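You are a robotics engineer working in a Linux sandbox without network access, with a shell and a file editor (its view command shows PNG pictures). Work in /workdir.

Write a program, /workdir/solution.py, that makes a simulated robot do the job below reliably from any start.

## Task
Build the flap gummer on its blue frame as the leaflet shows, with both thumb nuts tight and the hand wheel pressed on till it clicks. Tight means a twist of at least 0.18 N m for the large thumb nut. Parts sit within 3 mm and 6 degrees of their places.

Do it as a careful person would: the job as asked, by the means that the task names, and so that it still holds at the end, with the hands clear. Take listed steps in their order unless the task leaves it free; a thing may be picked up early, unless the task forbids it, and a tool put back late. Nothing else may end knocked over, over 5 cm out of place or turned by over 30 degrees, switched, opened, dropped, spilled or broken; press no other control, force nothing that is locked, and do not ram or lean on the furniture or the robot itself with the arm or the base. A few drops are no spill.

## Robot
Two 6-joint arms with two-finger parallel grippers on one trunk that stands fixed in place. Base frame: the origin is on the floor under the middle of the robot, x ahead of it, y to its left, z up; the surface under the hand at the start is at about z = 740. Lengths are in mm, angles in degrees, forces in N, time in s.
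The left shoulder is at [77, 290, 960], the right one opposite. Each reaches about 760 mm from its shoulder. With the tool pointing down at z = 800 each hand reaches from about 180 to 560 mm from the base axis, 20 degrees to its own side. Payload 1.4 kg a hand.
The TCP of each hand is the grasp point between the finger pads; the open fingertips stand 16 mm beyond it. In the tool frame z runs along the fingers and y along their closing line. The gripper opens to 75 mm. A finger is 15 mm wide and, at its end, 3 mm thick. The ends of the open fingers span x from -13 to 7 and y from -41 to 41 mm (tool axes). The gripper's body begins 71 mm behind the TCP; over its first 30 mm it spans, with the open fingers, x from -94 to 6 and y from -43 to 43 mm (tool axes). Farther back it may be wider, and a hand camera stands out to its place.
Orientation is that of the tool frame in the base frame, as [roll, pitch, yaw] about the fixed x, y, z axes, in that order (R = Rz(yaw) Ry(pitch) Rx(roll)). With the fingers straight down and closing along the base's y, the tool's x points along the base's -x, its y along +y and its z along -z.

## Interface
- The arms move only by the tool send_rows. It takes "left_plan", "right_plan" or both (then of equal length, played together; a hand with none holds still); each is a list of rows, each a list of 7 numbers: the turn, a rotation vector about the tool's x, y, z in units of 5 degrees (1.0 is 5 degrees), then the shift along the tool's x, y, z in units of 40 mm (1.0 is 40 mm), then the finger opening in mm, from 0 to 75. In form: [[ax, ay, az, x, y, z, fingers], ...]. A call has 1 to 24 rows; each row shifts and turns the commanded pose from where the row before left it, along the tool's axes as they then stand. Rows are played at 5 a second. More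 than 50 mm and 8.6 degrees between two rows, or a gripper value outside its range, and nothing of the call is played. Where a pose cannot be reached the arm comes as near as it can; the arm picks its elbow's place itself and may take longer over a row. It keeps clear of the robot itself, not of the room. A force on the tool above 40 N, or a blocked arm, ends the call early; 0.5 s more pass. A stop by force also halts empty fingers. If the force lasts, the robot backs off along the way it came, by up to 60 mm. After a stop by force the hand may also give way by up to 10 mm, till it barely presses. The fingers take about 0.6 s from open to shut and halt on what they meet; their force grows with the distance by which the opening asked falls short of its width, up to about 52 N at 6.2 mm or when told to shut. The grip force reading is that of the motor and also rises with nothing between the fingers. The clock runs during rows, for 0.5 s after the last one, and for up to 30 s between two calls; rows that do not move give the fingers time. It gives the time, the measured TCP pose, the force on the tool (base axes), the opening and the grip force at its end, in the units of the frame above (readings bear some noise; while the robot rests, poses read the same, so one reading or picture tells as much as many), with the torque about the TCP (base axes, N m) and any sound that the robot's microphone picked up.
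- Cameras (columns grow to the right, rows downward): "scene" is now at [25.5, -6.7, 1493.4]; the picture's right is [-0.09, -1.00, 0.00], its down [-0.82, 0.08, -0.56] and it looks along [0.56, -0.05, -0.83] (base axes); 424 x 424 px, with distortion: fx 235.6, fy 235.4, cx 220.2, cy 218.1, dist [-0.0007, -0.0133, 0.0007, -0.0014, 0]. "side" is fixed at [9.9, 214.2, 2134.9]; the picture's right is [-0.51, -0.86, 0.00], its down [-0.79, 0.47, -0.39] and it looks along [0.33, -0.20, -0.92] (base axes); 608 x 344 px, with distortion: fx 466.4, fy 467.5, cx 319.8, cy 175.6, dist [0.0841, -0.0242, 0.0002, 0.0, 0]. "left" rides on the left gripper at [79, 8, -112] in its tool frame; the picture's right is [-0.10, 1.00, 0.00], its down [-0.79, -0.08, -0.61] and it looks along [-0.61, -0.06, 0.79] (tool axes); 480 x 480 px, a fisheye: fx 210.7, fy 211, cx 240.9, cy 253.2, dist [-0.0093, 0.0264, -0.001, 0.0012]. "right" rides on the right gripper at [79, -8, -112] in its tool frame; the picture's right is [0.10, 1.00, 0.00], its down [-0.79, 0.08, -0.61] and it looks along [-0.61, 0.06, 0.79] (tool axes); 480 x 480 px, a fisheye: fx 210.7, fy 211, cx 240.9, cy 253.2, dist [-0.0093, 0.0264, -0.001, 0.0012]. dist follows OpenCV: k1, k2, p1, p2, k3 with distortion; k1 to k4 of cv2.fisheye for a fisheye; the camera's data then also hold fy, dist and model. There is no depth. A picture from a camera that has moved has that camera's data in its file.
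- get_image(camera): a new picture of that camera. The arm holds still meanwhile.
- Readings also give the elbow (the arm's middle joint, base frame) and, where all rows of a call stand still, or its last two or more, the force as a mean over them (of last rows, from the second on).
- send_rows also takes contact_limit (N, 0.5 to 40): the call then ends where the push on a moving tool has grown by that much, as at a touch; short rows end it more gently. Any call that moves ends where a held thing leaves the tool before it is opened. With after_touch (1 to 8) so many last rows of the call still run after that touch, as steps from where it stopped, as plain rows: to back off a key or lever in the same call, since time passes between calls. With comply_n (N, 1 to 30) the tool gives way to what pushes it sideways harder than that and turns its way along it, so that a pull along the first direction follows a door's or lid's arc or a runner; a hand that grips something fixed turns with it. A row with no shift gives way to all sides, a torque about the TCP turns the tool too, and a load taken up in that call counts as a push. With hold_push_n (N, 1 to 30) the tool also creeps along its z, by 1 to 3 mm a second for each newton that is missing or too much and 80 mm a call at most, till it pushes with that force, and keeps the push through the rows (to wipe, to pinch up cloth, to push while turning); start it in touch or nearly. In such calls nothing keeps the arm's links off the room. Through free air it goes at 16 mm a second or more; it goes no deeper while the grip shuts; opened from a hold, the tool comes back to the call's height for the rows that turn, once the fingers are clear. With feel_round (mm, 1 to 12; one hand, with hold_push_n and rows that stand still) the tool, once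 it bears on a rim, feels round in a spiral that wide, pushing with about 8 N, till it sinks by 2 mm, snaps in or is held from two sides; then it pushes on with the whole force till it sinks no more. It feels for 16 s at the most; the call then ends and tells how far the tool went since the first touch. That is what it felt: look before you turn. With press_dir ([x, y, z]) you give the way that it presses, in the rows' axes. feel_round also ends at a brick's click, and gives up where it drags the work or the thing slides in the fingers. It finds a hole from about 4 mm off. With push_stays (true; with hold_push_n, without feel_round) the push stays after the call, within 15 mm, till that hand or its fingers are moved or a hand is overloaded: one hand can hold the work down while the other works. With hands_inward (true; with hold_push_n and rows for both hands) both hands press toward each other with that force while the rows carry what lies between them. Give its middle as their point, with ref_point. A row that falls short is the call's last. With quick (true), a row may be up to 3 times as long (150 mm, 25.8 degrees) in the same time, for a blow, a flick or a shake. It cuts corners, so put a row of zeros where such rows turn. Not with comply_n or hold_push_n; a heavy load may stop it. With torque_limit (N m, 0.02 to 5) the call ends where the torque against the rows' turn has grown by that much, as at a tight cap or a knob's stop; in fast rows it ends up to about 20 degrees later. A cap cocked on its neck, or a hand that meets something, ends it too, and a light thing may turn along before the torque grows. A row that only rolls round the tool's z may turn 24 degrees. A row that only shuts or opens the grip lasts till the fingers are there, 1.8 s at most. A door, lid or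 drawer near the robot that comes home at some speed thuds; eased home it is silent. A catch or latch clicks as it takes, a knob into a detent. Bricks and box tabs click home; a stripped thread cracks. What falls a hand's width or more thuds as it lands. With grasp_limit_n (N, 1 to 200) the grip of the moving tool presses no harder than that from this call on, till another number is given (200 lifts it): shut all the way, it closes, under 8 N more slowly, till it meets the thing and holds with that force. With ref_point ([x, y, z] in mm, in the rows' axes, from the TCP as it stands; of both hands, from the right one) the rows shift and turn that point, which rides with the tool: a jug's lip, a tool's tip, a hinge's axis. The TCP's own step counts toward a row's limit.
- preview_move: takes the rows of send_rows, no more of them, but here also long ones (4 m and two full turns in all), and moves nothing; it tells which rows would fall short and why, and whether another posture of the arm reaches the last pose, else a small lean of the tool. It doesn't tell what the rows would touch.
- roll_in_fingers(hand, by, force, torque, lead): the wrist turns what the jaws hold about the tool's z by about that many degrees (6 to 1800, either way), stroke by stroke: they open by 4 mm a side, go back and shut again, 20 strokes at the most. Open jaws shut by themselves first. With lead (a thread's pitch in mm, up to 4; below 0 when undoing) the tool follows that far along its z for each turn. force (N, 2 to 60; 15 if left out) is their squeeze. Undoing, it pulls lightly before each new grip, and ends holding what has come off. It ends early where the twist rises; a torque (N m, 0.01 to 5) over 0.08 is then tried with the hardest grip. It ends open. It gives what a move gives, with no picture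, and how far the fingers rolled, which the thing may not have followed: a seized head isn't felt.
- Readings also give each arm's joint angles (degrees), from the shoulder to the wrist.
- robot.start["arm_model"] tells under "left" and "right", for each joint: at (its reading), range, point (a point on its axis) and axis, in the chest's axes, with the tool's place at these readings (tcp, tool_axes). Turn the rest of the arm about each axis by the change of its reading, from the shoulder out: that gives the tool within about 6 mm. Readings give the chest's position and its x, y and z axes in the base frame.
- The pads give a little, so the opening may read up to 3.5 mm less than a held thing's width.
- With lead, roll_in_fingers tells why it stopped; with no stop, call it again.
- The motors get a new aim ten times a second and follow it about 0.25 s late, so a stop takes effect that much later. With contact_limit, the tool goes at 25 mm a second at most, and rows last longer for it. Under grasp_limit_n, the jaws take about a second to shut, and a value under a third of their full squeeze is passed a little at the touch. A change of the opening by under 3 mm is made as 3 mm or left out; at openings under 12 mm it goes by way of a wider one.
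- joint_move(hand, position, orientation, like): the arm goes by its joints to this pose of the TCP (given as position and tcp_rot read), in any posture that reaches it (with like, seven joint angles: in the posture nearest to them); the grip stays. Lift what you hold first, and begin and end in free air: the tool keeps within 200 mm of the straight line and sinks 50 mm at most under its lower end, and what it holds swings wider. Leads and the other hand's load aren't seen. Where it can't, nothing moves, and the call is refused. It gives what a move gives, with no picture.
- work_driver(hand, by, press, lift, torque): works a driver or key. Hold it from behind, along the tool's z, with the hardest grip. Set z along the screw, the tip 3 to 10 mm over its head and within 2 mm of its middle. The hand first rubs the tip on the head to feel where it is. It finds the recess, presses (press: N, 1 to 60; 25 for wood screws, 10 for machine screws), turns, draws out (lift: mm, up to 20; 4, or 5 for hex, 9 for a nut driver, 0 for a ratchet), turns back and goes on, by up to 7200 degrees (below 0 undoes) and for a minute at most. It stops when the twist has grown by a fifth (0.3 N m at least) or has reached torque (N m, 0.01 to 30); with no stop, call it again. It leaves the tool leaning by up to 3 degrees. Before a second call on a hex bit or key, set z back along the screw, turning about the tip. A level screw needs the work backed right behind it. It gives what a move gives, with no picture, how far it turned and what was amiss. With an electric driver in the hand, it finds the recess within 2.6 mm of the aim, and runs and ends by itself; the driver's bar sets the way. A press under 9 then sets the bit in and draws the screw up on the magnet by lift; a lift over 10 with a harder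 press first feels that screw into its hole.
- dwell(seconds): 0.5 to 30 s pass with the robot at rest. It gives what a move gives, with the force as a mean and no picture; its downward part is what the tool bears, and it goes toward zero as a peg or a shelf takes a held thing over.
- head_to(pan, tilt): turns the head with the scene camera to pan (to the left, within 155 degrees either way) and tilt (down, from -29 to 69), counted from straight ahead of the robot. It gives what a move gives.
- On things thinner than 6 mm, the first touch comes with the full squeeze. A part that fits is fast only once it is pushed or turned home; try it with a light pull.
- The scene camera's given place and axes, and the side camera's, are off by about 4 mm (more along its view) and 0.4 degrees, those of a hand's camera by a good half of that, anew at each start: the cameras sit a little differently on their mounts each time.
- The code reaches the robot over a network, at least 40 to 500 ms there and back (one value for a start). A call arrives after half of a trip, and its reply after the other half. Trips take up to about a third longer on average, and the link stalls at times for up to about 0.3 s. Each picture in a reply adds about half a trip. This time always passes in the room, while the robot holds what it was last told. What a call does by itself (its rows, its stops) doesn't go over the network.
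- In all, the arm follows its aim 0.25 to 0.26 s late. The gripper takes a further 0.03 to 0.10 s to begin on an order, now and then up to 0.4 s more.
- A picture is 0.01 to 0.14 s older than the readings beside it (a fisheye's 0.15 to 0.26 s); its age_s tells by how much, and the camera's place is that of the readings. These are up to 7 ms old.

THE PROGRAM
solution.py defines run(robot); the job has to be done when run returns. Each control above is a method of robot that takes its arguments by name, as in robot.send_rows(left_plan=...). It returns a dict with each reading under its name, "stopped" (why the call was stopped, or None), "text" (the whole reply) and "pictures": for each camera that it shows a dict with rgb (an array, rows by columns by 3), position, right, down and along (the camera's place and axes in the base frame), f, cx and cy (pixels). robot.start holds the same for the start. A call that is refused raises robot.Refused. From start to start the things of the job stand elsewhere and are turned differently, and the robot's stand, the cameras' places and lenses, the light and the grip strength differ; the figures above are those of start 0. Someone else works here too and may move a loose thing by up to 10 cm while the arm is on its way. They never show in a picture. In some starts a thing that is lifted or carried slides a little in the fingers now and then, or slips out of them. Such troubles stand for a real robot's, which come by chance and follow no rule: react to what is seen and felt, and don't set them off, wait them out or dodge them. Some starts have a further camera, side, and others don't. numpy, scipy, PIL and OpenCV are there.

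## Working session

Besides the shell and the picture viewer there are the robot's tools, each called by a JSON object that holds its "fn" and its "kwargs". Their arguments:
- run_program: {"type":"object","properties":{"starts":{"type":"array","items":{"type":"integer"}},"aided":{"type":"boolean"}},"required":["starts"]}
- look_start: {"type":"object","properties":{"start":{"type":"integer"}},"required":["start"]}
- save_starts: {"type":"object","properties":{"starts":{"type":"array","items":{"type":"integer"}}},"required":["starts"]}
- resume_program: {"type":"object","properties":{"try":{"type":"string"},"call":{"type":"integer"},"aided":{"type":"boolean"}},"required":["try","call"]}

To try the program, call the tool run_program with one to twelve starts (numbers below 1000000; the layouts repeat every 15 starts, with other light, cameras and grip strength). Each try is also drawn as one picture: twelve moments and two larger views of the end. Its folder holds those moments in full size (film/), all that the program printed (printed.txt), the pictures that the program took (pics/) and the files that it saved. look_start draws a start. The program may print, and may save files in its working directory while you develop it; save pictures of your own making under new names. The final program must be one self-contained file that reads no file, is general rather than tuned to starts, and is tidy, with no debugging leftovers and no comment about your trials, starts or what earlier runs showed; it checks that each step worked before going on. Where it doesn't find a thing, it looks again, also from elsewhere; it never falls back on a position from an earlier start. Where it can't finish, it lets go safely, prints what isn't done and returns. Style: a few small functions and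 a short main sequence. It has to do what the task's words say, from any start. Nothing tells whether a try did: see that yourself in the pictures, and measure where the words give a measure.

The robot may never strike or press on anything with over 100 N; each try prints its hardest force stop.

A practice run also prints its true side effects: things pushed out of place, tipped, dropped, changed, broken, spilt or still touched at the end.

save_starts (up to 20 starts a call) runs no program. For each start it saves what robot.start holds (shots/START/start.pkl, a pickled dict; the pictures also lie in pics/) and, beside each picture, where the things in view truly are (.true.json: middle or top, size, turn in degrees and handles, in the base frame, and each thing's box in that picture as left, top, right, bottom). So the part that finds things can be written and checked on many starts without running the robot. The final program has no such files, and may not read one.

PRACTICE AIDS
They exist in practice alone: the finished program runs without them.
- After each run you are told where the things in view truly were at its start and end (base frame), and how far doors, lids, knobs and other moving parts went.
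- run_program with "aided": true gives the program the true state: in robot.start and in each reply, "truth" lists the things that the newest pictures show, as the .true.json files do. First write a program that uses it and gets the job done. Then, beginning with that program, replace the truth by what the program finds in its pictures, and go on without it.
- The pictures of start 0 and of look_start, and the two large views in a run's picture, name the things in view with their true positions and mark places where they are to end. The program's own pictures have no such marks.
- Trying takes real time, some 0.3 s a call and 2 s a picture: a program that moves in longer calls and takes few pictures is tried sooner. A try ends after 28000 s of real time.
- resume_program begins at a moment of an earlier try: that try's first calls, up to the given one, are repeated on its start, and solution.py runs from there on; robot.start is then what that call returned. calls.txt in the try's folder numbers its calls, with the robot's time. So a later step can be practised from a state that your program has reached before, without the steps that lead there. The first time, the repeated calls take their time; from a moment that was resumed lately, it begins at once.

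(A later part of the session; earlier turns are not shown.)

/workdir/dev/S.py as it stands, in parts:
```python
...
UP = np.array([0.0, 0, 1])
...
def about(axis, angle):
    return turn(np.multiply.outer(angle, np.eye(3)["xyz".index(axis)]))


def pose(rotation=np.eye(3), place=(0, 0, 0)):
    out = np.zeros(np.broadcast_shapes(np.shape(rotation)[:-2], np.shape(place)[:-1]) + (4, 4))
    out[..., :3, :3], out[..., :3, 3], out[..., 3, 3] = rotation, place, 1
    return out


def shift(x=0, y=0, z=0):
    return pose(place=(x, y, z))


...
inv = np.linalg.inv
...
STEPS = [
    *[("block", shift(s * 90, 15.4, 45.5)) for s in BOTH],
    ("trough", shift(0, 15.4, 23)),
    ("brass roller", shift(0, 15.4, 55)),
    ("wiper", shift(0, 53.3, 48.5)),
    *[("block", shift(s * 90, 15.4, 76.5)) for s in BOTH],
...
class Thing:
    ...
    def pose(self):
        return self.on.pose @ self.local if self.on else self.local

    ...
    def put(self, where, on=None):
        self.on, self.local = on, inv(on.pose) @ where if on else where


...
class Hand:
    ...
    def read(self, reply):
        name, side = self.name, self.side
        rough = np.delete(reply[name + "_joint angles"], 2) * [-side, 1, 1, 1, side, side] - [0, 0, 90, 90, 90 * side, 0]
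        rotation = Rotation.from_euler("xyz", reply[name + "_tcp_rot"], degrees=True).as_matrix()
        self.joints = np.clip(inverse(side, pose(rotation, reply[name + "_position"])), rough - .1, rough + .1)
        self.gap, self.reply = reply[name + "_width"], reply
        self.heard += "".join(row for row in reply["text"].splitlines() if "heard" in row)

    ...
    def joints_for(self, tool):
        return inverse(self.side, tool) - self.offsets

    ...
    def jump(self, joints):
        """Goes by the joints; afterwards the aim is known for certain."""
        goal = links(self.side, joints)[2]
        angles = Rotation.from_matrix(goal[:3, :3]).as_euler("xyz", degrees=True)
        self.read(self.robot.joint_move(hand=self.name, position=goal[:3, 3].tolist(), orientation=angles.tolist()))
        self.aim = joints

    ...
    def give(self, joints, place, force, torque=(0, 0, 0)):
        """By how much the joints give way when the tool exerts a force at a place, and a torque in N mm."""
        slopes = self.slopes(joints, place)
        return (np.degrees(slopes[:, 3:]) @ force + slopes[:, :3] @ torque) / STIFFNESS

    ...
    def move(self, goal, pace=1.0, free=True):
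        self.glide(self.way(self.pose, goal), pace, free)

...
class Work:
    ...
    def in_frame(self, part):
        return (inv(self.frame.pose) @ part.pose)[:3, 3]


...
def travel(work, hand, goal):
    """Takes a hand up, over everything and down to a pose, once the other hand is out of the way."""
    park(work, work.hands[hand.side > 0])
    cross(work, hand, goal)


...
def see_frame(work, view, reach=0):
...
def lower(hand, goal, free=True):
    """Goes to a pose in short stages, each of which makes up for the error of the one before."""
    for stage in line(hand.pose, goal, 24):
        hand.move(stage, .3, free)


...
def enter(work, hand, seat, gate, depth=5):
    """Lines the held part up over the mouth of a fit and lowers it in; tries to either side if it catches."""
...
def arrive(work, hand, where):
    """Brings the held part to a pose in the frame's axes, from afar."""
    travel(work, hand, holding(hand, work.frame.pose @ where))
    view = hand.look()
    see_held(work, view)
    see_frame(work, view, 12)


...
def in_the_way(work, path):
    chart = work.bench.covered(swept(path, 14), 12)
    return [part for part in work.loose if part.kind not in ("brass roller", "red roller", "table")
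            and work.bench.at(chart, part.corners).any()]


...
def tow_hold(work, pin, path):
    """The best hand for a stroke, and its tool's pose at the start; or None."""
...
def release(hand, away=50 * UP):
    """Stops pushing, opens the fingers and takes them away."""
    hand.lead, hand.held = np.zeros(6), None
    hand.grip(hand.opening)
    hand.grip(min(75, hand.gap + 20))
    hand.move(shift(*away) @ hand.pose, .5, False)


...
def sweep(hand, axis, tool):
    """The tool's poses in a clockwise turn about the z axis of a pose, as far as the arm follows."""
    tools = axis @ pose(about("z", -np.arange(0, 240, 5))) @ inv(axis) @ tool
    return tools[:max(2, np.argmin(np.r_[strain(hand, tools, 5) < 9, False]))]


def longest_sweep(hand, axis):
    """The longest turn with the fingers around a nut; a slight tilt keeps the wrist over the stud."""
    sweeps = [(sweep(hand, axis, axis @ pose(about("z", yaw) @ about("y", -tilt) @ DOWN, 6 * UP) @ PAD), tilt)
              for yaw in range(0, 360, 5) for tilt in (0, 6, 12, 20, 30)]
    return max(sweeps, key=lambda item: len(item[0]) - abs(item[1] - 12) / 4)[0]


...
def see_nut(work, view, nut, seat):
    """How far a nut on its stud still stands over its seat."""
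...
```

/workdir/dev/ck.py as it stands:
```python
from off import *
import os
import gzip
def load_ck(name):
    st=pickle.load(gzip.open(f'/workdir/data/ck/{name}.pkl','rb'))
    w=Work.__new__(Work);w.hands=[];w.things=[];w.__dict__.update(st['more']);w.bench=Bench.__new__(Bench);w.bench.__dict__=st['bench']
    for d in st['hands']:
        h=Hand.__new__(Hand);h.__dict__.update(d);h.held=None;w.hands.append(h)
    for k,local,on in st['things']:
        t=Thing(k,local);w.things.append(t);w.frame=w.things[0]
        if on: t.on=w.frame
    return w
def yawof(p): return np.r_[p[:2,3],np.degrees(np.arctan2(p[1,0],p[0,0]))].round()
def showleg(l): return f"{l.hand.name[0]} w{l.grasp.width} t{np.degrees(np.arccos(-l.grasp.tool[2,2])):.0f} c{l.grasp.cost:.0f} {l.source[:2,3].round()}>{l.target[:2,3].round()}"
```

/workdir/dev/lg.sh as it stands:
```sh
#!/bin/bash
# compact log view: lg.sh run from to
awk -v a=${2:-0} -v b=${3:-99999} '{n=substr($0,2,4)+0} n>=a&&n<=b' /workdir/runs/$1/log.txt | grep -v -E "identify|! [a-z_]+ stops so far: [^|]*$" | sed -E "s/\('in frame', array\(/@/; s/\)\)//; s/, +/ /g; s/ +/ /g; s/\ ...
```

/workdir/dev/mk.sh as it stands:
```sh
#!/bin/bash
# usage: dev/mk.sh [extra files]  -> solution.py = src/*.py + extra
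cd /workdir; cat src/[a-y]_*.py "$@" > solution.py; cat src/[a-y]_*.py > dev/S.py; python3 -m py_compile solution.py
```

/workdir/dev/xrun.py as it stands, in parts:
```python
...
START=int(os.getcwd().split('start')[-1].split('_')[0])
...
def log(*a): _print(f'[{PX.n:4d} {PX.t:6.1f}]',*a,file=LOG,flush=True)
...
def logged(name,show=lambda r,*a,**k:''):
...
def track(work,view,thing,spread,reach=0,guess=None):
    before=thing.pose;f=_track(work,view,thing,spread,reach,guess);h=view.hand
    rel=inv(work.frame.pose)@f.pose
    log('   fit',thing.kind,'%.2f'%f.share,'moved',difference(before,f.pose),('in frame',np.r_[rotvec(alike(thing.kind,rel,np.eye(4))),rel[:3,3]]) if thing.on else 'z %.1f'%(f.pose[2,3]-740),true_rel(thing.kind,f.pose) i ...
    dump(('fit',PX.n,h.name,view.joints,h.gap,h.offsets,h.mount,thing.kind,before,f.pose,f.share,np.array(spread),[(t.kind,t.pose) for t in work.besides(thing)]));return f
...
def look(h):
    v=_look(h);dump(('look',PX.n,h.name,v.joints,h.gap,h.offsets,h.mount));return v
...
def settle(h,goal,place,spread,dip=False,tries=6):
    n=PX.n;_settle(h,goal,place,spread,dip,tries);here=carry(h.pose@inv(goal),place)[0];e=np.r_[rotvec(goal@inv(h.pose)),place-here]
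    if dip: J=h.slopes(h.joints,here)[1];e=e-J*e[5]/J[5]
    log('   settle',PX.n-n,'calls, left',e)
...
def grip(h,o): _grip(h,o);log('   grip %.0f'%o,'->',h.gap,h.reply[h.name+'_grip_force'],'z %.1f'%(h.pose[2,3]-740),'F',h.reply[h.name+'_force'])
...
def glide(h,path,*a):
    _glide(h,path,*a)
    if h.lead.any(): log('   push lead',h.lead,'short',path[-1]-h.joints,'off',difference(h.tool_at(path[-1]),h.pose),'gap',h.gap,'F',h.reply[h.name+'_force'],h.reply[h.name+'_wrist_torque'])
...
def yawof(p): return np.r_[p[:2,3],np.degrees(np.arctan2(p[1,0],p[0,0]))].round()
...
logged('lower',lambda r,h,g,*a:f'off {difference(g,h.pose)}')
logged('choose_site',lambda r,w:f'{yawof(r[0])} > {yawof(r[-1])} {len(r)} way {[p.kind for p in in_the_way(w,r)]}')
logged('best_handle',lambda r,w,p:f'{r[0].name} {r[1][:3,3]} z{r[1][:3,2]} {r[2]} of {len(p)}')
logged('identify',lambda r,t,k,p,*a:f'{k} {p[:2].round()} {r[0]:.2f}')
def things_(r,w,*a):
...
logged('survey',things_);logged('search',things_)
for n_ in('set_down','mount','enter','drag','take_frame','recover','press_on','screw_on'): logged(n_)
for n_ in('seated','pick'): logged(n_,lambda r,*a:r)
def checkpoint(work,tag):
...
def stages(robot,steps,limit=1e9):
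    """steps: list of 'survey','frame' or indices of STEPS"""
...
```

```bash
cd /workdir; (./py dev/t_tow.py 16 17 19 20 22 21_189.9 > /tmp/a.txt 2>&1 &  ./py dev/t_tow.py 24 26 27 29 23_124.0 25_201.6 > /tmp/b.txt 2>&1; wait); cat /tmp/a.txt /tmp/b.txt
```

```text
16 3s [584. -48.  85.] > [439.  25.  86.] n 2 cost 11 eff 9 hind 0 ['buf', 'fen', 'wip', 'tro', 'blo'] it 0 aside 0
16 2s [420.  83.  91.] > [420.  83.  91.] n 0 cost 1 eff 0 hind 0 [] it 3 aside 5
   blo9 blo9 tro11 bra12 wip11 blo9 blo15 red10 cap12 cap21* buf13 buf22* nut20* nut35* whe15 tab29 fen16 fen28*
17 3s [ 520. -233.  159.] > [ 388. -130.  120.] n 2 cost 11 eff 10 hind 1 ['buf', 'buf', 'blo', 'whe', 'tro'] it 0 aside 0
17 2s [ 387. -123.  126.] > [ 387. -123.  126.] n 0 cost 2 eff 0 hind 1 [] it 2 aside 5
   blo9 blo9 tro11 bra13 wip9 blo9 blo9 red11 cap10 cap33* buf12 buf12 nut9 nut9 whe20 tab18 fen14 fen16
19 2s [ 524. -141.  -72.] > [ 378. -123.  -89.] n 2 cost 9 eff 9 hind 0 ['blo', 'blo', 'blo', 'blo'] it 0 aside 0
19 2s [ 374. -133.  -94.] > [ 374. -133.  -94.] n 0 cost 1 eff 0 hind 0 [] it 2 aside 4
   blo9 blo9 troinf bra13 wip18* blo9 blo9 red11 cap11 cap17 buf14 buf17 nut10 nut9 whe15 tab17 fen18 fen16
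20 3s [ 563.  -64. -176.] > [453. -56. 123.] n 2 cost 11 eff 8 hind 2 ['buf', 'blo', 'blo'] it 0 aside 0
20 3s [443. -56. 124.] > [443. -56. 124.] n 0 cost 4 eff 0 hind 2 [] it 2 aside 3
   blo9 blo9 tro10 bra14 wip10 blo11 blo25 red15 cap12 cap13 buf14 buf14 nut10 nut10 whe19 tab37* fen16 fen18
22 3s [ 601. -214.   -9.] > [ 423. -114.   83.] n 4 cost 17 eff 16 hind 2 ['nut', 'blo'] it 0 aside 0
22 2s [ 413. -117.   86.] > [ 413. -117.   86.] n 0 cost 1 eff 0 hind 3 [] it 4 aside 2
   blo9 blo9 tro11 bra15 wip14 blo9 blo24* red15 cap10 cap23* buf12 buf19 nut9 nut9 whe28* tab23 fen13 fen26*
21_189.9 3s [542. -79. -88.] > [421. -32. -82.] n 2 cost 10 eff 8 hind 0 ['buf', 'wip', 'blo', 'whe', 'blo'] it 0 aside 0
21_189.9 2s [431. -35. -88.] > [431. -35. -88.] n 0 cost 5 eff 0 hind 0 [] it 2 aside 5
   blo9 blo9 tro11 bra12 wip14 blo10 blo27 red11 cap18 cap12 buf15 buf22 nut23* nut20* whe16 tab17 fen19 fen15
24 3s [419. 392. -46.] > [ 403.  388. -105.] n 2 cost 7 eff 7 hind 0 ['cap'] it 0 aside 0
24 2s [399. 399. -95.] > [399. 399. -95.] n 0 cost 1 eff 0 hind 0 ['blo'] it 2 aside 1
   blo10 blo11 tro10 bra12 wip13 blo13 blo11 red9 cap11 cap20* buf14 buf13 nut10 nut17 whe16 tabinf fen19 fen28*
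26 4s [ 533. -112.    2.] > [425. -28.  79.] n 3 cost 16 eff 14 hind 0 ['buf', 'wip', 'blo', 'tro'] it 0 aside 0
26 2s [400. -32.  94.] > [400. -32.  94.] n 0 cost 2 eff 0 hind 1 [] it 4 aside 4
   blo10 blo9 tro9 bra12 wip17 blo12 blo23* red10 cap10 cap33* buf12 buf12 nut9 nut12 whe28* tab30 fen14 fen17
27 4s [594. -10. 109.] > [433.  59.  86.] n 2 cost 11 eff 10 hind 0 ['blo', 'blo', 'blo', 'blo'] it 0 aside 0
27 2s [453.  39.  86.] > [453.  39.  86.] n 0 cost 2 eff 0 hind 1 [] it 2 aside 5
   blo10 blo9 tro9 bra12 wip9 blo10 blo9 red12 cap12 cap30* buf14 buf13 nut10 nut21* whe16 tab41* fen18 feninf
29 3s [ 479. -143.  -84.] > [393. -60. -83.] n 1 cost 5 eff 5 hind 0 ['wip', 'blo', 'tro'] it 0 aside 0
29 2s [393. -50. -81.] > [393. -50. -81.] n 0 cost 1 eff 0 hind 0 [] it 1 aside 3
   blo9 blo10 tro10 bra13 wip9 blo11 blo14 red10 cap14 cap21 buf15 buf23* nut19 nut20 whe16 tab17 fen17 fen18
23_124.0 3s [455. -10. -86.] > [387.  11. -73.] n 1 cost 3 eff 3 hind 0 ['blo'] it 0 aside 0
23_124.0 2s [386.   5. -72.] > [386.   5. -72.] n 0 cost 0 eff 0 hind 0 ['whe'] it 1 aside 1
   blo10 blo9 tro9 bra11 wip14 blo11 blo18* red9 cap17 cap15 buf12 buf14 nut19* nut12 whe16 tab16 fen19 fen15
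25_201.6 4s [553.  41.  84.] > [416. 128. 113.] n 2 cost 10 eff 9 hind 0 ['blo', 'blo', 'tro'] it 0 aside 0
25_201.6 2s [410. 126. 110.] > [410. 126. 110.] n 0 cost 0 eff 0 hind 0 ['buf'] it 2 aside 4
   blo9 blo9 tro12 bra12 wip10 blo9 blo12 red10 cap15 cap23* buf13 buf19 nut14 nut22* whe22* tab29* fen24* fen27*
```

```bash
cd /workdir; python3 - <<'E'
s=open('dev/xrun.py').read()
a=s.index("logged('choose_site'");b=s.index("logged('identify'")
s=s[:a]+'''logged('choose_tow',lambda r,w:f'{yawof(r.path[0])} > {yawof(r.path[-1])} n {len(r.strokes)} cost {r.cost:.0f} way {[p.kind for p in in_the_way(w,r.path)]}')
_pull=pull
def pull(w,pin,path):
    h,t=tow_hold(w,pin,path) or (None,None)
    if h: log('PULL',h.name,'pin',pin[:3,3],'by',((path[-1]-path[0])@pin)[:2,3],'z',t[:3,2]*57,'y',t[:3,1]*57,'q',h.joints_for(t))
    _pull(w,pin,path);log('PULLED',yawof(path[0]),'want',yawof(path[-1]),'got',yawof(w.frame.pose),'pin off',((w.frame.pose-path[-1])@pin)[:2,3])
_along=along_sight
def along_sight(part,eye,rise): log('   along sight %.1f'%rise);_along(part,eye,rise)
_twist=twist
def twist(h,tools):
    r=_twist(h,tools);log('   twist %.0f'%r,'arc',5*len(tools)-5,'short',h.joints_for(tools[-1])-h.joints,'T',[round(x,2) for x in h.reply[h.name+'_wrist_torque']],'gap',h.gap,h.reply[h.name+'_grip_force']);return r
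'''+s[b:]
s=s.replace("'take_frame',","'take_pin',").replace("for n_ in('seated','pick')","for n_ in('seated','pick','see_nut','push_home')")
open('dev/xrun.py','w').write(s)
E
cat > dev/x7.py <<'E'
def screw_x(work, hand, seat):
    nut, frame = hand.held, work.frame
    arrive(work, hand, shift(z=169 - seat[2, 3]) @ seat)
    enter(work, hand, seat, 139, 2);log('NUT in',work.in_frame(nut))
    twist(hand, sweep(hand, pose(place=nut.place), hand.pose));log('NUT turned',work.in_frame(nut))
    let_go(hand, frame, 9, 30 * UP)
    stroke = inv(frame.pose) @ longest_sweep(hand, frame.pose @ seat)
    log('NUT stroke',len(stroke),'tilt %.0f'%np.degrees(np.arccos(-stroke[0,2,2])),hand.joints_for(frame.pose@stroke[0]),hand.joints_for(frame.pose@stroke[-1]))
    travel(work, hand, shift(z=35) @ frame.pose @ stroke[0])
    see_frame(work, hand.look(), 10)
    lower(hand, frame.pose @ stroke[0]);hs=[]
    for k in range(1100 // len(stroke)):
        try: height = see_nut(work, hand.look(), nut, seat)
        except Trouble: height=hs[-1] if hs else 9
        hs.append(height)
        tools = frame.pose @ stroke
        hand.settle(tools[0], nut.place, np.array([2, 2, 4, 1.2, 1.2, 2]), tries=2)
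        hand.grip(22)
        torque = twist(hand, tools)
        hand.grip(43)
        hand.glide(hand.joints_for(tools[::-1]), 1.25)
        hand.jump(hand.aim)
        if torque > 300 and height < 3 or k>5 and hs[-5]-height<.7: break
    with contextlib.suppress(Trouble): see_nut(work, hand.look(), nut, seat)
    if not getattr(work,'forced',0):
        work.forced=1
        for gap in (20.5,0):
            hand.grip(gap)
            for i in range(0,min(len(tools)-3,20),2):
                twist(hand,tools[i:i+3])
                if 'crack' in hand.heard: break
            hand.grip(43);hand.move(tools[0]);see_nut(work, hand.look(), nut, seat)
    release(hand)
screw_on=screw_x
_let_go=let_go
def let_go(hand,on=None,play=5,away=40*UP):
    part=hand.held
    if part.kind!='wiper' or on is None or START not in (44,38): return _let_go(hand,on,play,away)
    work=WORK[0];seat=dict(STEPS)['wiper']
    def see(tag):
        v=hand.look()
        with contextlib.suppress(Trouble): see_frame(work,v)
        log('WIPER',tag);track(work,v,part,[5,1,1,1,1,1])
    see('held');down=hand.pose;hand.held=None;part.put(part.pose,on)
    hand.grip(11.5);see('ajar');hand.grip(16);see('open');hand.move(shift(z=30)@down,.5,False);see('up')
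    for tilt in (0,-3):
        lower(hand,down);hand.grip(0);see('regripped')
        axis=work.frame.pose@seat
        hand.lead=hand.give(hand.joints,part.place,-6*UP);hand.move(axis@pose(about('x',tilt))@inv(axis)@down,.2,False);see('pressed %d'%tilt)
        hand.lead=np.zeros(6);hand.grip(0);hand.grip(11.5);see('ajar');hand.grip(18);see('open');hand.move(shift(z=30)@down,.5,False);see('up')
    hand.move(shift(z=40)@hand.pose);hand.robot.dwell(seconds=10);see('later')
WORK=[]
_begin=begin
def begin(robot):
    w,t=_begin(robot);WORK.append(w);return w,t
def run(robot):
    global GO_ON,TRIES
    GO_ON,TRIES=True,4
    plans={69:[8,10,12,9,11,13],44:[4,0,1,3,14,15,16,17],38:['frame',0,1,3,4,8,10,12]}
    rest={30:[8,10,9,11,15,16],32:[8,10,12],37:[0,1,3,14],35:[0,1,3,5,6,7],33:[*range(8)],43:[*range(8)]}
    stages(robot,['survey',*(plans.get(START) or ['frame',*rest[START]])],700)
E
dev/mk.sh dev/xrun.py dev/x7.py
```

```text
(no output)
```

{"fn": "run_program", "kwargs": {"starts": [69,44,38,30,32,37,35,33,43], "aided": true}}

```text
start 69: the program ran to its end; ended at 1133 s after 643 calls; force stops 0; side effects: none; picture: runs/020_start69/film.png
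truly, at the start (base frame, mm): gummer frame middle [423.0, 399.0, 809.0], turned -45.0 degrees; bearing block middle [255.0, 387.0, 756.0], turned -144.0 degrees; bearing block middle [550.0, 494.0, 756.0], turned -164.0 degrees; bearing block middle [280.0, 260.0, 756.0], turned 89.0 degrees; bearing block middle [491.0, 544.0, 756.0], turned -136.0 degrees; brass gumming roller middle [263.0, 629.0, 766.0], turned -112.0 degrees; red pressure roller middle [286.0, 706.0, 766.0], turned -112.0 degrees; paste trough middle [153.0, 540.0, 751.0], turned -56.0 degrees; wiper bar middle [37.0, 510.0, 751.0], turned 133.0 degrees; feed table middle [792.0, 302.0, 757.0], turned -48.0 degrees; guide fence middle [552.0, 338.0, 748.0], turned 129.0 degrees; cap plate middle [400.0, 245.0, 744.0], turned 179.0 degrees; rubber buffer middle [476.0, 56.0, 745.0], turned -151.0 degrees; guide fence middle [688.0, 77.0, 748.0], turned -90.0 degrees; cap plate middle [625.0, 171.0, 744.0], turned 63.0 degrees; rubber buffer middle [513.0, 263.0, 745.0], turned 66.0 degrees
truly, at the end (base frame, mm): gummer frame middle [425.0, 406.0, 809.0], turned -49.0 degrees; bearing block middle [255.0, 387.0, 756.0], turned -144.0 degrees; bearing block middle [550.0, 494.0, 756.0], turned -164.0 degrees; bearing block middle [280.0, 260.0, 756.0], turned 89.0 degrees; bearing block middle [498.0, 547.0, 756.0], turned -149.0 degrees; brass gumming roller middle [263.0, 629.0, 766.0], turned -112.0 degrees; red pressure roller middle [286.0, 706.0, 766.0], turned -112.0 degrees; paste trough middle [153.0, 540.0, 751.0], turned -56.0 degrees; wiper bar middle [37.0, 510.0, 751.0], turned 133.0 degrees; feed table middle [792.0, 302.0, 757.0], turned -48.0 degrees; guide fence middle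 [552.0, 338.0, 748.0], turned 129.0 degrees; cap plate middle [463.0, 552.0, 744.0], turned -33.0 degrees; rubber buffer middle [476.0, 56.0, 745.0], turned -151.0 degrees; guide fence middle [688.0, 77.0, 748.0], turned -90.0 degrees; cap plate middle [625.0, 171.0, 744.0], turned 63.0 degrees; rubber buffer middle [513.0, 263.0, 745.0], turned 66.0 degrees
GAVE UP 8 the cap could not be fitted

start 44: the program ran to its end; ended at 829 s after 378 calls; force stops 0; side effects: none; picture: runs/020_start44/film.png
truly, at the start (base frame, mm): gummer frame middle [494.0, -136.0, 809.0], turned -82.0 degrees; bearing block middle [633.0, -40.0, 756.0], turned 70.0 degrees; bearing block middle [296.0, -274.0, 756.0], turned 29.0 degrees; bearing block middle [664.0, -247.0, 756.0], turned -98.0 degrees; bearing block middle [345.0, -196.0, 756.0], turned 25.0 degrees; brass gumming roller middle [499.0, 188.0, 766.0], turned 172.0 degrees; red pressure roller middle [579.0, 184.0, 766.0], turned 172.0 degrees; paste trough middle [402.0, 72.0, 751.0], turned -87.0 degrees; wiper bar middle [305.0, 149.0, 751.0], turned -97.0 degrees; feed table middle [514.0, -362.0, 757.0], turned -86.0 degrees; guide fence middle [304.0, -99.0, 748.0], turned 9.0 degrees; cap plate middle [412.0, -320.0, 744.0], turned -5.0 degrees; rubber buffer middle [512.0, -608.0, 745.0], turned -94.0 degrees; guide fence middle [537.0, -486.0, 748.0], turned 99.0 degrees; cap plate middle [624.0, -383.0, 744.0], turned -159.0 degrees; rubber buffer middle [640.0, -540.0, 745.0], turned -45.0 degrees
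truly, at the end (base frame, mm): gummer frame middle [494.0, -136.0, 809.0], turned -82.0 degrees; bearing block middle [633.0, -40.0, 756.0], turned 70.0 degrees; bearing block middle [296.0, -274.0, 756.0], turned 29.0 degrees; bearing block middle [664.0, -247.0, 756.0], turned -98.0 degrees; bearing block middle [345.0, -196.0, 756.0], turned 25.0 degrees; brass gumming roller middle [499.0, 188.0, 766.0], turned 172.0 degrees; red pressure roller middle [579.0, 184.0, 766.0], turned 172.0 degrees; paste trough middle [402.0, 72.0, 751.0], turned -87.0 degrees; wiper bar middle [538.0, -130.0, 800.0], turned -82.0 degrees; feed table middle [514.0, -362.0, 757.0], turned -86.0 degrees; guide fence middle [304.0, -99.0, 748.0], turned 9.0 degrees; cap plate middle [412.0, -320.0, 744.0], turned -5.0 degrees; rubber buffer middle [512.0, -608.0, 745.0], turned -94.0 degrees; guide fence middle [537.0, -486.0, 748.0], turned 99.0 degrees; cap plate middle [624.0, -383.0, 744.0], turned -159.0 degrees; rubber buffer middle [640.0, -540.0, 745.0], turned -45.0 degrees
GAVE UP 4 the wiper is out of reach

start 38: the program ran to its end; ended at 749 s after 396 calls; force stops 0; side effects: none; picture: runs/020_start38/film.png
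truly, at the start (base frame, mm): gummer frame middle [459.0, -15.0, 809.0], turned -86.0 degrees; bearing block middle [588.0, 20.0, 756.0], turned -122.0 degrees; bearing block middle [285.0, -4.0, 756.0], turned -121.0 degrees; bearing block middle [524.0, -268.0, 756.0], turned -84.0 degrees; bearing block middle [265.0, -275.0, 756.0], turned 117.0 degrees; brass gumming roller middle [459.0, 277.0, 766.0], turned -173.0 degrees; red pressure roller middle [537.0, 295.0, 766.0], turned -173.0 degrees; paste trough middle [358.0, 313.0, 751.0], turned -84.0 degrees; wiper bar middle [249.0, 309.0, 751.0], turned -114.0 degrees; feed table middle [428.0, -355.0, 757.0], turned -117.0 degrees; guide fence middle [307.0, -518.0, 748.0], turned 76.0 degrees; cap plate middle [598.0, -280.0, 744.0], turned 85.0 degrees; rubber buffer middle [301.0, -89.0, 745.0], turned -180.0 degrees; guide fence middle [317.0, -364.0, 748.0], turned -168.0 degrees; cap plate middle [260.0, -431.0, 744.0], turned -100.0 degrees; rubber buffer middle [315.0, -235.0, 745.0], turned 100.0 degrees
truly, at the end (base frame, mm): gummer frame middle [402.0, -7.0, 809.0], turned -83.0 degrees; bearing block middle [588.0, 20.0, 756.0], turned -122.0 degrees; bearing block middle [428.0, -95.0, 802.0], turned -83.0 degrees; bearing block middle [405.0, 84.0, 802.0], turned -83.0 degrees; bearing block middle [265.0, -275.0, 756.0], turned 117.0 degrees; brass gumming roller middle [417.0, -13.0, 796.0], turned 7.0 degrees; red pressure roller middle [537.0, 296.0, 766.0], turned -173.0 degrees; paste trough middle [358.0, 313.0, 751.0], turned -84.0 degrees; wiper bar middle [446.0, 0.0, 801.0], turned -83.0 degrees; feed table middle [428.0, -355.0, 757.0], turned -117.0 degrees; guide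 fence middle [307.0, -518.0, 748.0], turned 76.0 degrees; cap plate middle [405.0, 84.0, 854.0], turned 98.0 degrees; rubber buffer middle [249.0, -626.0, 745.0], turned -8.0 degrees; guide fence middle [317.0, -364.0, 748.0], turned -168.0 degrees; cap plate middle [260.0, -431.0, 744.0], turned -100.0 degrees; rubber buffer middle [315.0, -235.0, 745.0], turned 100.0 degrees

start 30: the program ran to its end; ended at 726 s after 369 calls; force stops 0; side effects: none; picture: runs/020_start30/film.png
truly, at the start (base frame, mm): gummer frame middle [578.0, 40.0, 809.0], turned -84.0 degrees; bearing block middle [441.0, 5.0, 756.0], turned 10.0 degrees; bearing block middle [706.0, -4.0, 756.0], turned -88.0 degrees; bearing block middle [544.0, -161.0, 756.0], turned 144.0 degrees; bearing block middle [482.0, -116.0, 756.0], turned -122.0 degrees; brass gumming roller middle [628.0, 358.0, 766.0], turned 152.0 degrees; red pressure roller middle [702.0, 328.0, 766.0], turned 152.0 degrees; paste trough middle [490.0, 264.0, 751.0], turned 107.0 degrees; wiper bar middle [388.0, 338.0, 751.0], turned -96.0 degrees; feed table middle [669.0, -313.0, 757.0], turned -58.0 degrees; guide fence middle [400.0, -93.0, 748.0], turned 135.0 degrees; cap plate middle [661.0, -180.0, 744.0], turned 72.0 degrees; rubber buffer middle [468.0, -199.0, 745.0], turned -131.0 degrees; guide fence middle [565.0, -443.0, 748.0], turned -89.0 degrees; cap plate middle [517.0, -348.0, 744.0], turned -21.0 degrees; rubber buffer middle [697.0, -424.0, 745.0], turned 19.0 degrees
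truly, at the end (base frame, mm): gummer frame middle [463.0, 158.0, 809.0], turned -96.0 degrees; bearing block middle [401.0, 539.0, 756.0], turned 121.0 degrees; bearing block middle [706.0, -4.0, 756.0], turned -88.0 degrees; bearing block middle [544.0, -161.0, 756.0], turned 144.0 degrees; bearing block middle [482.0, -116.0, 756.0], turned -122.0 degrees; brass gumming roller middle [628.0, 358.0, 766.0], turned 152.0 degrees; red pressure roller middle [702.0, 328.0, 766.0], turned 152.0 degrees; paste trough middle [630.0, 120.0, 751.0], turned 180.0 degrees; wiper bar middle [517.0, 454.0, 751.0], turned 14.0 degrees; feed table middle [669.0, -313.0, 757.0], turned -58.0 degrees; guide fence middle [400.0, -93.0, 748.0], turned 135.0 degrees; cap plate middle [661.0, -180.0, 744.0], turned 72.0 degrees; rubber buffer middle [560.0, -221.0, 745.0], turned -160.0 degrees; guide fence middle [565.0, -443.0, 748.0], turned -89.0 degrees; cap plate middle [433.0, 461.0, 758.0], turned 14.0 degrees; rubber buffer middle [697.0, -424.0, 745.0], turned 19.0 degrees
GAVE UP 8 the cap could not be fitted
GAVE UP 10 the buffer could not be fitted

start 32: the program ran to its end; ended at 1021 s after 502 calls; force stops 0; side effects: none; picture: runs/020_start32/film.png
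truly, at the start (base frame, mm): gummer frame middle [538.0, -224.0, 809.0], turned 160.0 degrees; bearing block middle [376.0, -70.0, 756.0], turned -61.0 degrees; bearing block middle [326.0, -319.0, 756.0], turned 99.0 degrees; bearing block middle [319.0, -432.0, 756.0], turned 26.0 degrees; bearing block middle [467.0, -463.0, 756.0], turned 25.0 degrees; brass gumming roller middle [506.0, 45.0, 766.0], turned -178.0 degrees; red pressure roller middle [586.0, 55.0, 766.0], turned -178.0 degrees; paste trough middle [389.0, 50.0, 751.0], turned 89.0 degrees; wiper bar middle [310.0, 136.0, 751.0], turned 75.0 degrees; feed table middle [562.0, -493.0, 757.0], turned -92.0 degrees; guide fence middle [585.0, -361.0, 748.0], turned -102.0 degrees; cap plate middle [372.0, -560.0, 744.0], turned 108.0 degrees; rubber buffer middle [435.0, -80.0, 745.0], turned -126.0 degrees; guide fence middle [469.0, -532.0, 748.0], turned -115.0 degrees; cap plate middle [732.0, -533.0, 744.0], turned 85.0 degrees; rubber buffer middle [273.0, -28.0, 745.0], turned 28.0 degrees
truly, at the end (base frame, mm): gummer frame middle [396.0, -157.0, 809.0], turned 105.0 degrees; bearing block middle [391.0, -474.0, 756.0], turned -118.0 degrees; bearing block middle [326.0, -319.0, 756.0], turned 99.0 degrees; bearing block middle [319.0, -432.0, 756.0], turned 26.0 degrees; bearing block middle [467.0, -463.0, 756.0], turned 25.0 degrees; brass gumming roller middle [506.0, 45.0, 766.0], turned -178.0 degrees; red pressure roller middle [586.0, 55.0, 766.0], turned -178.0 degrees; paste trough middle [450.0, 236.0, 751.0], turned -118.0 degrees; wiper bar middle [310.0, 136.0, 751.0], turned 75.0 degrees; feed table middle [562.0, -493.0, 757.0], turned -92.0 degrees; guide fence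 middle [585.0, -361.0, 748.0], turned -102.0 degrees; cap plate middle [405.0, -247.0, 854.0], turned 104.0 degrees; rubber buffer middle [305.0, -572.0, 745.0], turned 38.0 degrees; guide fence middle [469.0, -532.0, 748.0], turned -115.0 degrees; cap plate middle [732.0, -533.0, 744.0], turned 85.0 degrees; rubber buffer middle [386.0, -252.0, 864.0], turned -59.0 degrees

start 37: the program ran to its end; ended at 888 s after 475 calls; force stops 0; side effects: none; picture: runs/020_start37/film.png
truly, at the start (base frame, mm): gummer frame middle [603.0, -186.0, 809.0], turned -6.0 degrees; bearing block middle [671.0, -46.0, 756.0], turned 20.0 degrees; bearing block middle [538.0, -26.0, 756.0], turned 85.0 degrees; bearing block middle [351.0, -329.0, 756.0], turned 35.0 degrees; bearing block middle [451.0, -419.0, 756.0], turned 159.0 degrees; brass gumming roller middle [546.0, 162.0, 766.0], turned -178.0 degrees; red pressure roller middle [626.0, 172.0, 766.0], turned -178.0 degrees; paste trough middle [425.0, 172.0, 751.0], turned -88.0 degrees; wiper bar middle [349.0, 185.0, 751.0], turned -91.0 degrees; feed table middle [571.0, -366.0, 757.0], turned -79.0 degrees; guide fence middle [436.0, -320.0, 748.0], turned 84.0 degrees; cap plate middle [392.0, -549.0, 744.0], turned 58.0 degrees; rubber buffer middle [592.0, -499.0, 745.0], turned 46.0 degrees; guide fence middle [705.0, -333.0, 748.0], turned 93.0 degrees; cap plate middle [659.0, -505.0, 744.0], turned -102.0 degrees; rubber buffer middle [482.0, -470.0, 745.0], turned 43.0 degrees
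truly, at the end (base frame, mm): gummer frame middle [405.0, -14.0, 809.0], turned -86.0 degrees; bearing block middle [671.0, -46.0, 756.0], turned 20.0 degrees; bearing block middle [414.0, 77.0, 802.0], turned 94.0 degrees; bearing block middle [351.0, -329.0, 756.0], turned 35.0 degrees; bearing block middle [451.0, -419.0, 756.0], turned 159.0 degrees; brass gumming roller middle [546.0, 162.0, 766.0], turned -178.0 degrees; red pressure roller middle [626.0, 172.0, 766.0], turned -178.0 degrees; paste trough middle [375.0, 211.0, 751.0], turned -86.0 degrees; wiper bar middle [508.0, 345.0, 752.0], turned 33.0 degrees; feed table middle [571.0, -366.0, 757.0], turned -79.0 degrees; guide fence middle [436.0, -320.0, 748.0], turned 84.0 degrees; cap plate middle [392.0, -549.0, 744.0], turned 58.0 degrees; rubber buffer middle [592.0, -499.0, 745.0], turned 46.0 degrees; guide fence middle [705.0, -333.0, 748.0], turned 93.0 degrees; cap plate middle [659.0, -505.0, 744.0], turned -102.0 degrees; rubber buffer middle [482.0, -470.0, 745.0], turned 43.0 degrees

start 35: the program ran to its end; ended at 770 s after 421 calls; force stops 0; side effects: none; picture: runs/020_start35/film.png
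truly, at the start (base frame, mm): gummer frame middle [567.0, -58.0, 809.0], turned -176.0 degrees; bearing block middle [404.0, -105.0, 756.0], turned 145.0 degrees; bearing block middle [400.0, 103.0, 756.0], turned -10.0 degrees; bearing block middle [586.0, -226.0, 756.0], turned -8.0 degrees; bearing block middle [762.0, -229.0, 756.0], turned -118.0 degrees; brass gumming roller middle [563.0, 285.0, 766.0], turned -179.0 degrees; red pressure roller middle [643.0, 295.0, 766.0], turned -179.0 degrees; paste trough middle [463.0, 295.0, 751.0], turned -95.0 degrees; wiper bar middle [342.0, 293.0, 751.0], turned -91.0 degrees; feed table middle [703.0, -363.0, 757.0], turned -61.0 degrees; guide fence middle [567.0, -398.0, 748.0], turned 137.0 degrees; cap plate middle [351.0, -456.0, 744.0], turned 20.0 degrees; rubber buffer middle [508.0, -215.0, 745.0], turned -95.0 degrees; guide fence middle [369.0, -221.0, 748.0], turned 149.0 degrees; cap plate middle [415.0, -372.0, 744.0], turned -155.0 degrees; rubber buffer middle [332.0, -43.0, 745.0], turned 41.0 degrees
truly, at the end (base frame, mm): gummer frame middle [455.0, -70.0, 809.0], turned 104.0 degrees; bearing block middle [463.0, -161.0, 802.0], turned 104.0 degrees; bearing block middle [420.0, 14.0, 802.0], turned 104.0 degrees; bearing block middle [462.0, -161.0, 833.0], turned -76.0 degrees; bearing block middle [420.0, 14.0, 833.0], turned -77.0 degrees; brass gumming roller middle [440.0, -67.0, 796.0], turned 14.0 degrees; red pressure roller middle [643.0, 295.0, 766.0], turned -179.0 degrees; paste trough middle [463.0, 295.0, 751.0], turned -95.0 degrees; wiper bar middle [342.0, 293.0, 751.0], turned -91.0 degrees; feed table middle [703.0, -363.0, 757.0], turned -61.0 degrees; guide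 fence middle [567.0, -398.0, 748.0], turned 137.0 degrees; cap plate middle [351.0, -456.0, 744.0], turned 20.0 degrees; rubber buffer middle [508.0, -215.0, 745.0], turned -95.0 degrees; guide fence middle [369.0, -221.0, 748.0], turned 149.0 degrees; cap plate middle [415.0, -372.0, 744.0], turned -155.0 degrees; rubber buffer middle [372.0, -534.0, 745.0], turned 53.0 degrees

start 33: the program ran to its end; ended at 732 s after 380 calls; force stops 0; side effects: none; picture: runs/020_start33/film.png
truly, at the start (base frame, mm): gummer frame middle [546.0, -4.0, 809.0], turned 13.0 degrees; bearing block middle [349.0, 77.0, 756.0], turned 25.0 degrees; bearing block middle [267.0, 110.0, 756.0], turned -62.0 degrees; bearing block middle [475.0, 140.0, 756.0], turned -151.0 degrees; bearing block middle [326.0, -356.0, 756.0], turned -77.0 degrees; brass gumming roller middle [521.0, 294.0, 766.0], turned -179.0 degrees; red pressure roller middle [601.0, 304.0, 766.0], turned -179.0 degrees; paste trough middle [405.0, 297.0, 751.0], turned -88.0 degrees; wiper bar middle [316.0, 328.0, 751.0], turned -76.0 degrees; feed table middle [595.0, -345.0, 757.0], turned -97.0 degrees; guide fence middle [532.0, -463.0, 748.0], turned -6.0 degrees; cap plate middle [297.0, -7.0, 744.0], turned 32.0 degrees; rubber buffer middle [546.0, -215.0, 745.0], turned 132.0 degrees; guide fence middle [388.0, -497.0, 748.0], turned -162.0 degrees; cap plate middle [471.0, -255.0, 744.0], turned -160.0 degrees; rubber buffer middle [468.0, -366.0, 745.0], turned 134.0 degrees
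truly, at the end (base frame, mm): gummer frame middle [441.0, 47.0, 809.0], turned 80.0 degrees; bearing block middle [443.0, 138.0, 802.0], turned 80.0 degrees; bearing block middle [267.0, 110.0, 756.0], turned -62.0 degrees; bearing block middle [411.0, -40.0, 802.0], turned -100.0 degrees; bearing block middle [411.0, -40.0, 833.0], turned -101.0 degrees; brass gumming roller middle [428.0, 57.0, 796.0], turned -10.0 degrees; red pressure roller middle [601.0, 304.0, 766.0], turned -179.0 degrees; paste trough middle [426.0, 50.0, 775.0], turned -100.0 degrees; wiper bar middle [397.0, 54.0, 801.0], turned 80.0 degrees; feed table middle [595.0, -345.0, 757.0], turned -97.0 degrees; guide fence middle [532.0, -463.0, 748.0], turned -6.0 degrees; cap plate middle [437.0, 446.0, 744.0], turned 179.0 degrees; rubber buffer middle [546.0, -215.0, 745.0], turned 132.0 degrees; guide fence middle [388.0, -497.0, 748.0], turned -162.0 degrees; cap plate middle [471.0, -255.0, 744.0], turned -160.0 degrees; rubber buffer middle [468.0, -366.0, 745.0], turned 134.0 degrees

start 43: the program ran to its end; ended at 709 s after 312 calls; force stops 0; side effects: none; picture: runs/020_start43/film.png
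truly, at the start (base frame, mm): gummer frame middle [547.0, -9.0, 809.0], turned 31.0 degrees; bearing block middle [343.0, -164.0, 756.0], turned 35.0 degrees; bearing block middle [386.0, 178.0, 756.0], turned -172.0 degrees; bearing block middle [384.0, -291.0, 756.0], turned -107.0 degrees; bearing block middle [359.0, 72.0, 756.0], turned -154.0 degrees; brass gumming roller middle [515.0, 295.0, 766.0], turned -171.0 degrees; red pressure roller middle [593.0, 315.0, 766.0], turned -171.0 degrees; paste trough middle [408.0, 287.0, 751.0], turned -98.0 degrees; wiper bar middle [322.0, 348.0, 751.0], turned 89.0 degrees; feed table middle [560.0, -403.0, 757.0], turned -67.0 degrees; guide fence middle [634.0, -255.0, 748.0], turned -138.0 degrees; cap plate middle [530.0, -261.0, 744.0], turned -172.0 degrees; rubber buffer middle [360.0, -91.0, 745.0], turned -113.0 degrees; guide fence middle [549.0, -185.0, 748.0], turned 76.0 degrees; cap plate middle [437.0, -440.0, 744.0], turned -4.0 degrees; rubber buffer middle [357.0, -434.0, 745.0], turned -88.0 degrees
truly, at the end (base frame, mm): gummer frame middle [429.0, 2.0, 809.0], turned 81.0 degrees; bearing block middle [343.0, -164.0, 756.0], turned 35.0 degrees; bearing block middle [302.0, 576.0, 756.0], turned -88.0 degrees; bearing block middle [400.0, -85.0, 802.0], turned -99.0 degrees; bearing block middle [429.0, 94.0, 802.0], turned -99.0 degrees; brass gumming roller middle [416.0, 13.0, 796.0], turned -9.0 degrees; red pressure roller middle [593.0, 315.0, 766.0], turned -171.0 degrees; paste trough middle [413.0, 4.0, 775.0], turned 81.0 degrees; wiper bar middle [322.0, 348.0, 751.0], turned 89.0 degrees; feed table middle [560.0, -403.0, 757.0], turned -67.0 degrees; guide fence middle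 [634.0, -255.0, 748.0], turned -138.0 degrees; cap plate middle [530.0, -261.0, 744.0], turned -172.0 degrees; rubber buffer middle [322.0, 630.0, 745.0], turned -82.0 degrees; guide fence middle [549.0, -185.0, 748.0], turned 76.0 degrees; cap plate middle [437.0, -440.0, 744.0], turned -4.0 degrees; rubber buffer middle [357.0, -434.0, 745.0], turned -88.0 degrees
```

```bash
cd /workdir; cat > dev/ov.sh <<'E'
#!/bin/bash
# overview of a run's log: ov.sh run [pattern]
N=9999 W=${W:-150} dev/lg.sh $1 | grep -E "${2:-CHECK|PRINT|GAVE|END|PULLED|choose_tow|survey|search|REFUSED|heard|seated False|DONE}" | head -${N:-60}
E
chmod +x dev/ov.sh; for s in 69 44 38 30 32; do echo "== $s"; W=130 dev/ov.sh 020_start$s; done
```

```text
== 69
95 survey 21 missing [] offsets [0.1 -0.4 0.2 1.1 -0.7 2.2] [-1.6 -0.5 0.8 2.6 1.9 0.6] cpu29
95 CHECKPOINT 8
106 ! send_rows heard: thud | stopped in row 7 (left hand): the held thing left the tool; the commanded pose is now the measured o
107 PRINT the left arm was stopped: stopped in row 7 (left hand): the held thing left the tool; the commanded pose is now the meas
116 search 21 missing [] offsets [0.1 -0.4 0.2 1.1 -0.7 2.2] [-1.6 -0.5 0.8 2.6 1.9 0.6] 
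212 PRINT the cap sticks on its way down; trying again
367 PRINT the cap does not go in; trying again
543 seated False 
543 PRINT the cap does not sit at its place; trying again
643 survey 21 missing [] offsets [-0.1 -0.3 0.1 1.1 -0.7 2.2] [-1.5 -0.7 0.7 3.2 1.5 0.3] cpu57
643 search 21 missing [] offsets [-0.1 -0.3 0.1 1.1 -0.7 2.2] [-1.5 -0.7 0.7 3.2 1.5 0.3] cpu58
643 GAVE UP 8 the cap could not be fitted
== 44
78 survey 21 missing [] offsets [-0.2 -0.6 0.6 1.3 -1.3 -1.7] [-1.2 0 0.3 4.1 -0.3 -1.7] cpu30
78 CHECKPOINT 4
149 seated False 
149 PRINT the wiper does not sit at its place; trying again
294 survey 20 missing ['wiper'] offsets [-0.2 -0.6 0.4 1.8 -1.4 -1.7] [-1.3 -0.1 0.2 4.2 -0.3 -1.7] cpu71
294 search 20 missing ['wiper'] offsets [-0.2 -0.6 0.4 1.8 -1.4 -1.7] [-1.3 -0.1 0.2 4.2 -0.3 -1.7] cpu77
378 survey 21 missing [] offsets [-0.2 -0.3 0.7 1.1 -1.5 -1.4] [-1.1 0 0.1 4.3 -0.3 -1.8] cpu70
378 GAVE UP 4 the wiper is out of reach
== 38
78 survey 21 missing [] offsets [0.2 -0.4 0.3 1.2 0.9 -2.3] [-0.2 0 -0.4 0.8 1.8 -0.1] cpu28
78 CHECKPOINT frame
78 choose_tow [454 -9 -86] > [387 12 -73] n 1 cost 3 way ['block'] 
116 PULLED [454 -9 -86] want [387 12 -73] got [417 14 -70] pin off [28.7 -2.7]
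116 choose_tow [417 14 -70] > [390 16 -79] n 1 cost 3 way ['buffer'] 
156 PULLED [417 14 -70] want [390 16 -79] got [398 -4 -82] pin off [4.6 -23.1]
156 choose_tow [398 -4 -82] > [398 -4 -82] n 0 cost 1 way ['wheel'] 
156 CHECKPOINT 0
180 CHECKPOINT 1
220 CHECKPOINT 3
252 CHECKPOINT 4
319 CHECKPOINT 8
== 30
87 survey 21 missing [] offsets [0.7 0.1 -0.9 2 -0.3 -3.2] [-0.5 -0.1 -0.5 0.9 1.8 -2.1] cpu32
87 CHECKPOINT frame
87 choose_tow [577 43 -84] > [445 188 -91] n 2 cost 24 way ['block' 'wiper' 'trough'] cpu5
135 PRINT the fingers did not get the trough; trying again
147 search 21 missing [] offsets [0.7 0.1 -0.9 2 -0.3 -3.2] [-0.5 -0.1 -0.5 0.9 1.8 -2.1] 
166 PULLED [577 43 -84] want [492 128 -83] got [493 119 -84] pin off [3.1 -8.8]
166 choose_tow [493 119 -84] > [448 179 -91] n 1 cost 19 way ['trough'] 
170 PRINT the trough is not where it was; trying again
180 search 21 missing [] offsets [0.7 0.1 -0.9 2 -0.3 -3.2] [-0.5 -0.1 -0.5 0.9 1.8 -2.1] 
196 PULLED [493 119 -84] want [448 179 -91] got [443 152 -105] pin off [-25.7 -32.9]
196 choose_tow [443 152 -105] > [454 182 -98] n 1 cost 18 way ['trough'] 
231 PULLED [443 152 -105] want [454 182 -98] got [461 167 -96] pin off [11.2 -15.4]
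231 choose_tow [461 167 -96] > [461 167 -96] n 0 cost 16 way [] 
231 CHECKPOINT 8
278 PRINT the cap is not where it was; trying again
287 search 21 missing [] offsets [0.7 0.1 -0.9 2 -0.3 -3.2] [-0.5 -0.1 -0.5 0.9 1.8 -2.1] 
290 GAVE UP 8 the cap could not be fitted
290 CHECKPOINT 10
299 PRINT the buffer is not where it was; trying again
309 search 21 missing [] offsets [0.7 0.1 -0.9 2 -0.3 -3.2] [-0.5 -0.1 -0.5 0.9 1.8 -2.1] 
319 PRINT the fingers did not get the buffer; trying again
328 search 21 missing [] offsets [0.7 0.1 -0.9 2 -0.3 -3.2] [-0.5 -0.1 -0.5 0.9 1.8 -2.1] 
338 PRINT the right arm was stopped: stopped in row 4 (right hand): the held thing left the tool; the commanded pose is now the me
349 search 21 missing [] offsets [0.7 0.1 -0.9 2 -0.3 -3.2] [-0.5 -0.1 -0.5 0.9 1.8 -2.1] 
360 PRINT the fingers did not get the buffer; trying again
369 search 21 missing [] offsets [0.7 0.1 -0.9 2 -0.3 -3.2] [-0.5 -0.1 -0.5 0.9 1.8 -2.1] 
369 GAVE UP 10 the buffer could not be fitted
== 32
91 survey 21 missing [] offsets [-1.7 -0.6 0.9 0.9 1.3 1.7] [-2.1 -0.1 0.9 4.7 1.2 0.7] cpu31
91 CHECKPOINT frame
91 choose_tow [517 -235 158] > [387 -132 119] n 2 cost 11 way ['buffer' 'block' 'wheel' 'trough' 'buffer'] 
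205 PULLED [517 -235 158] want [404 -207 149] got [404 -227 144] pin off [1.3 -12.2]
205 choose_tow [404 -227 144] > [371 -148 104] n 2 cost 7 way [] 
224 PULLED [404 -227 144] want [393 -151 114] got [377 -160 103] pin off [-0.7 2.9]
224 choose_tow [377 -160 103] > [377 -160 103] n 0 cost 3 way [] 
224 CHECKPOINT 8
255 CHECKPOINT 10
281 CHECKPOINT 12
502 CHECKPOINT end
502 ALL DONE
```

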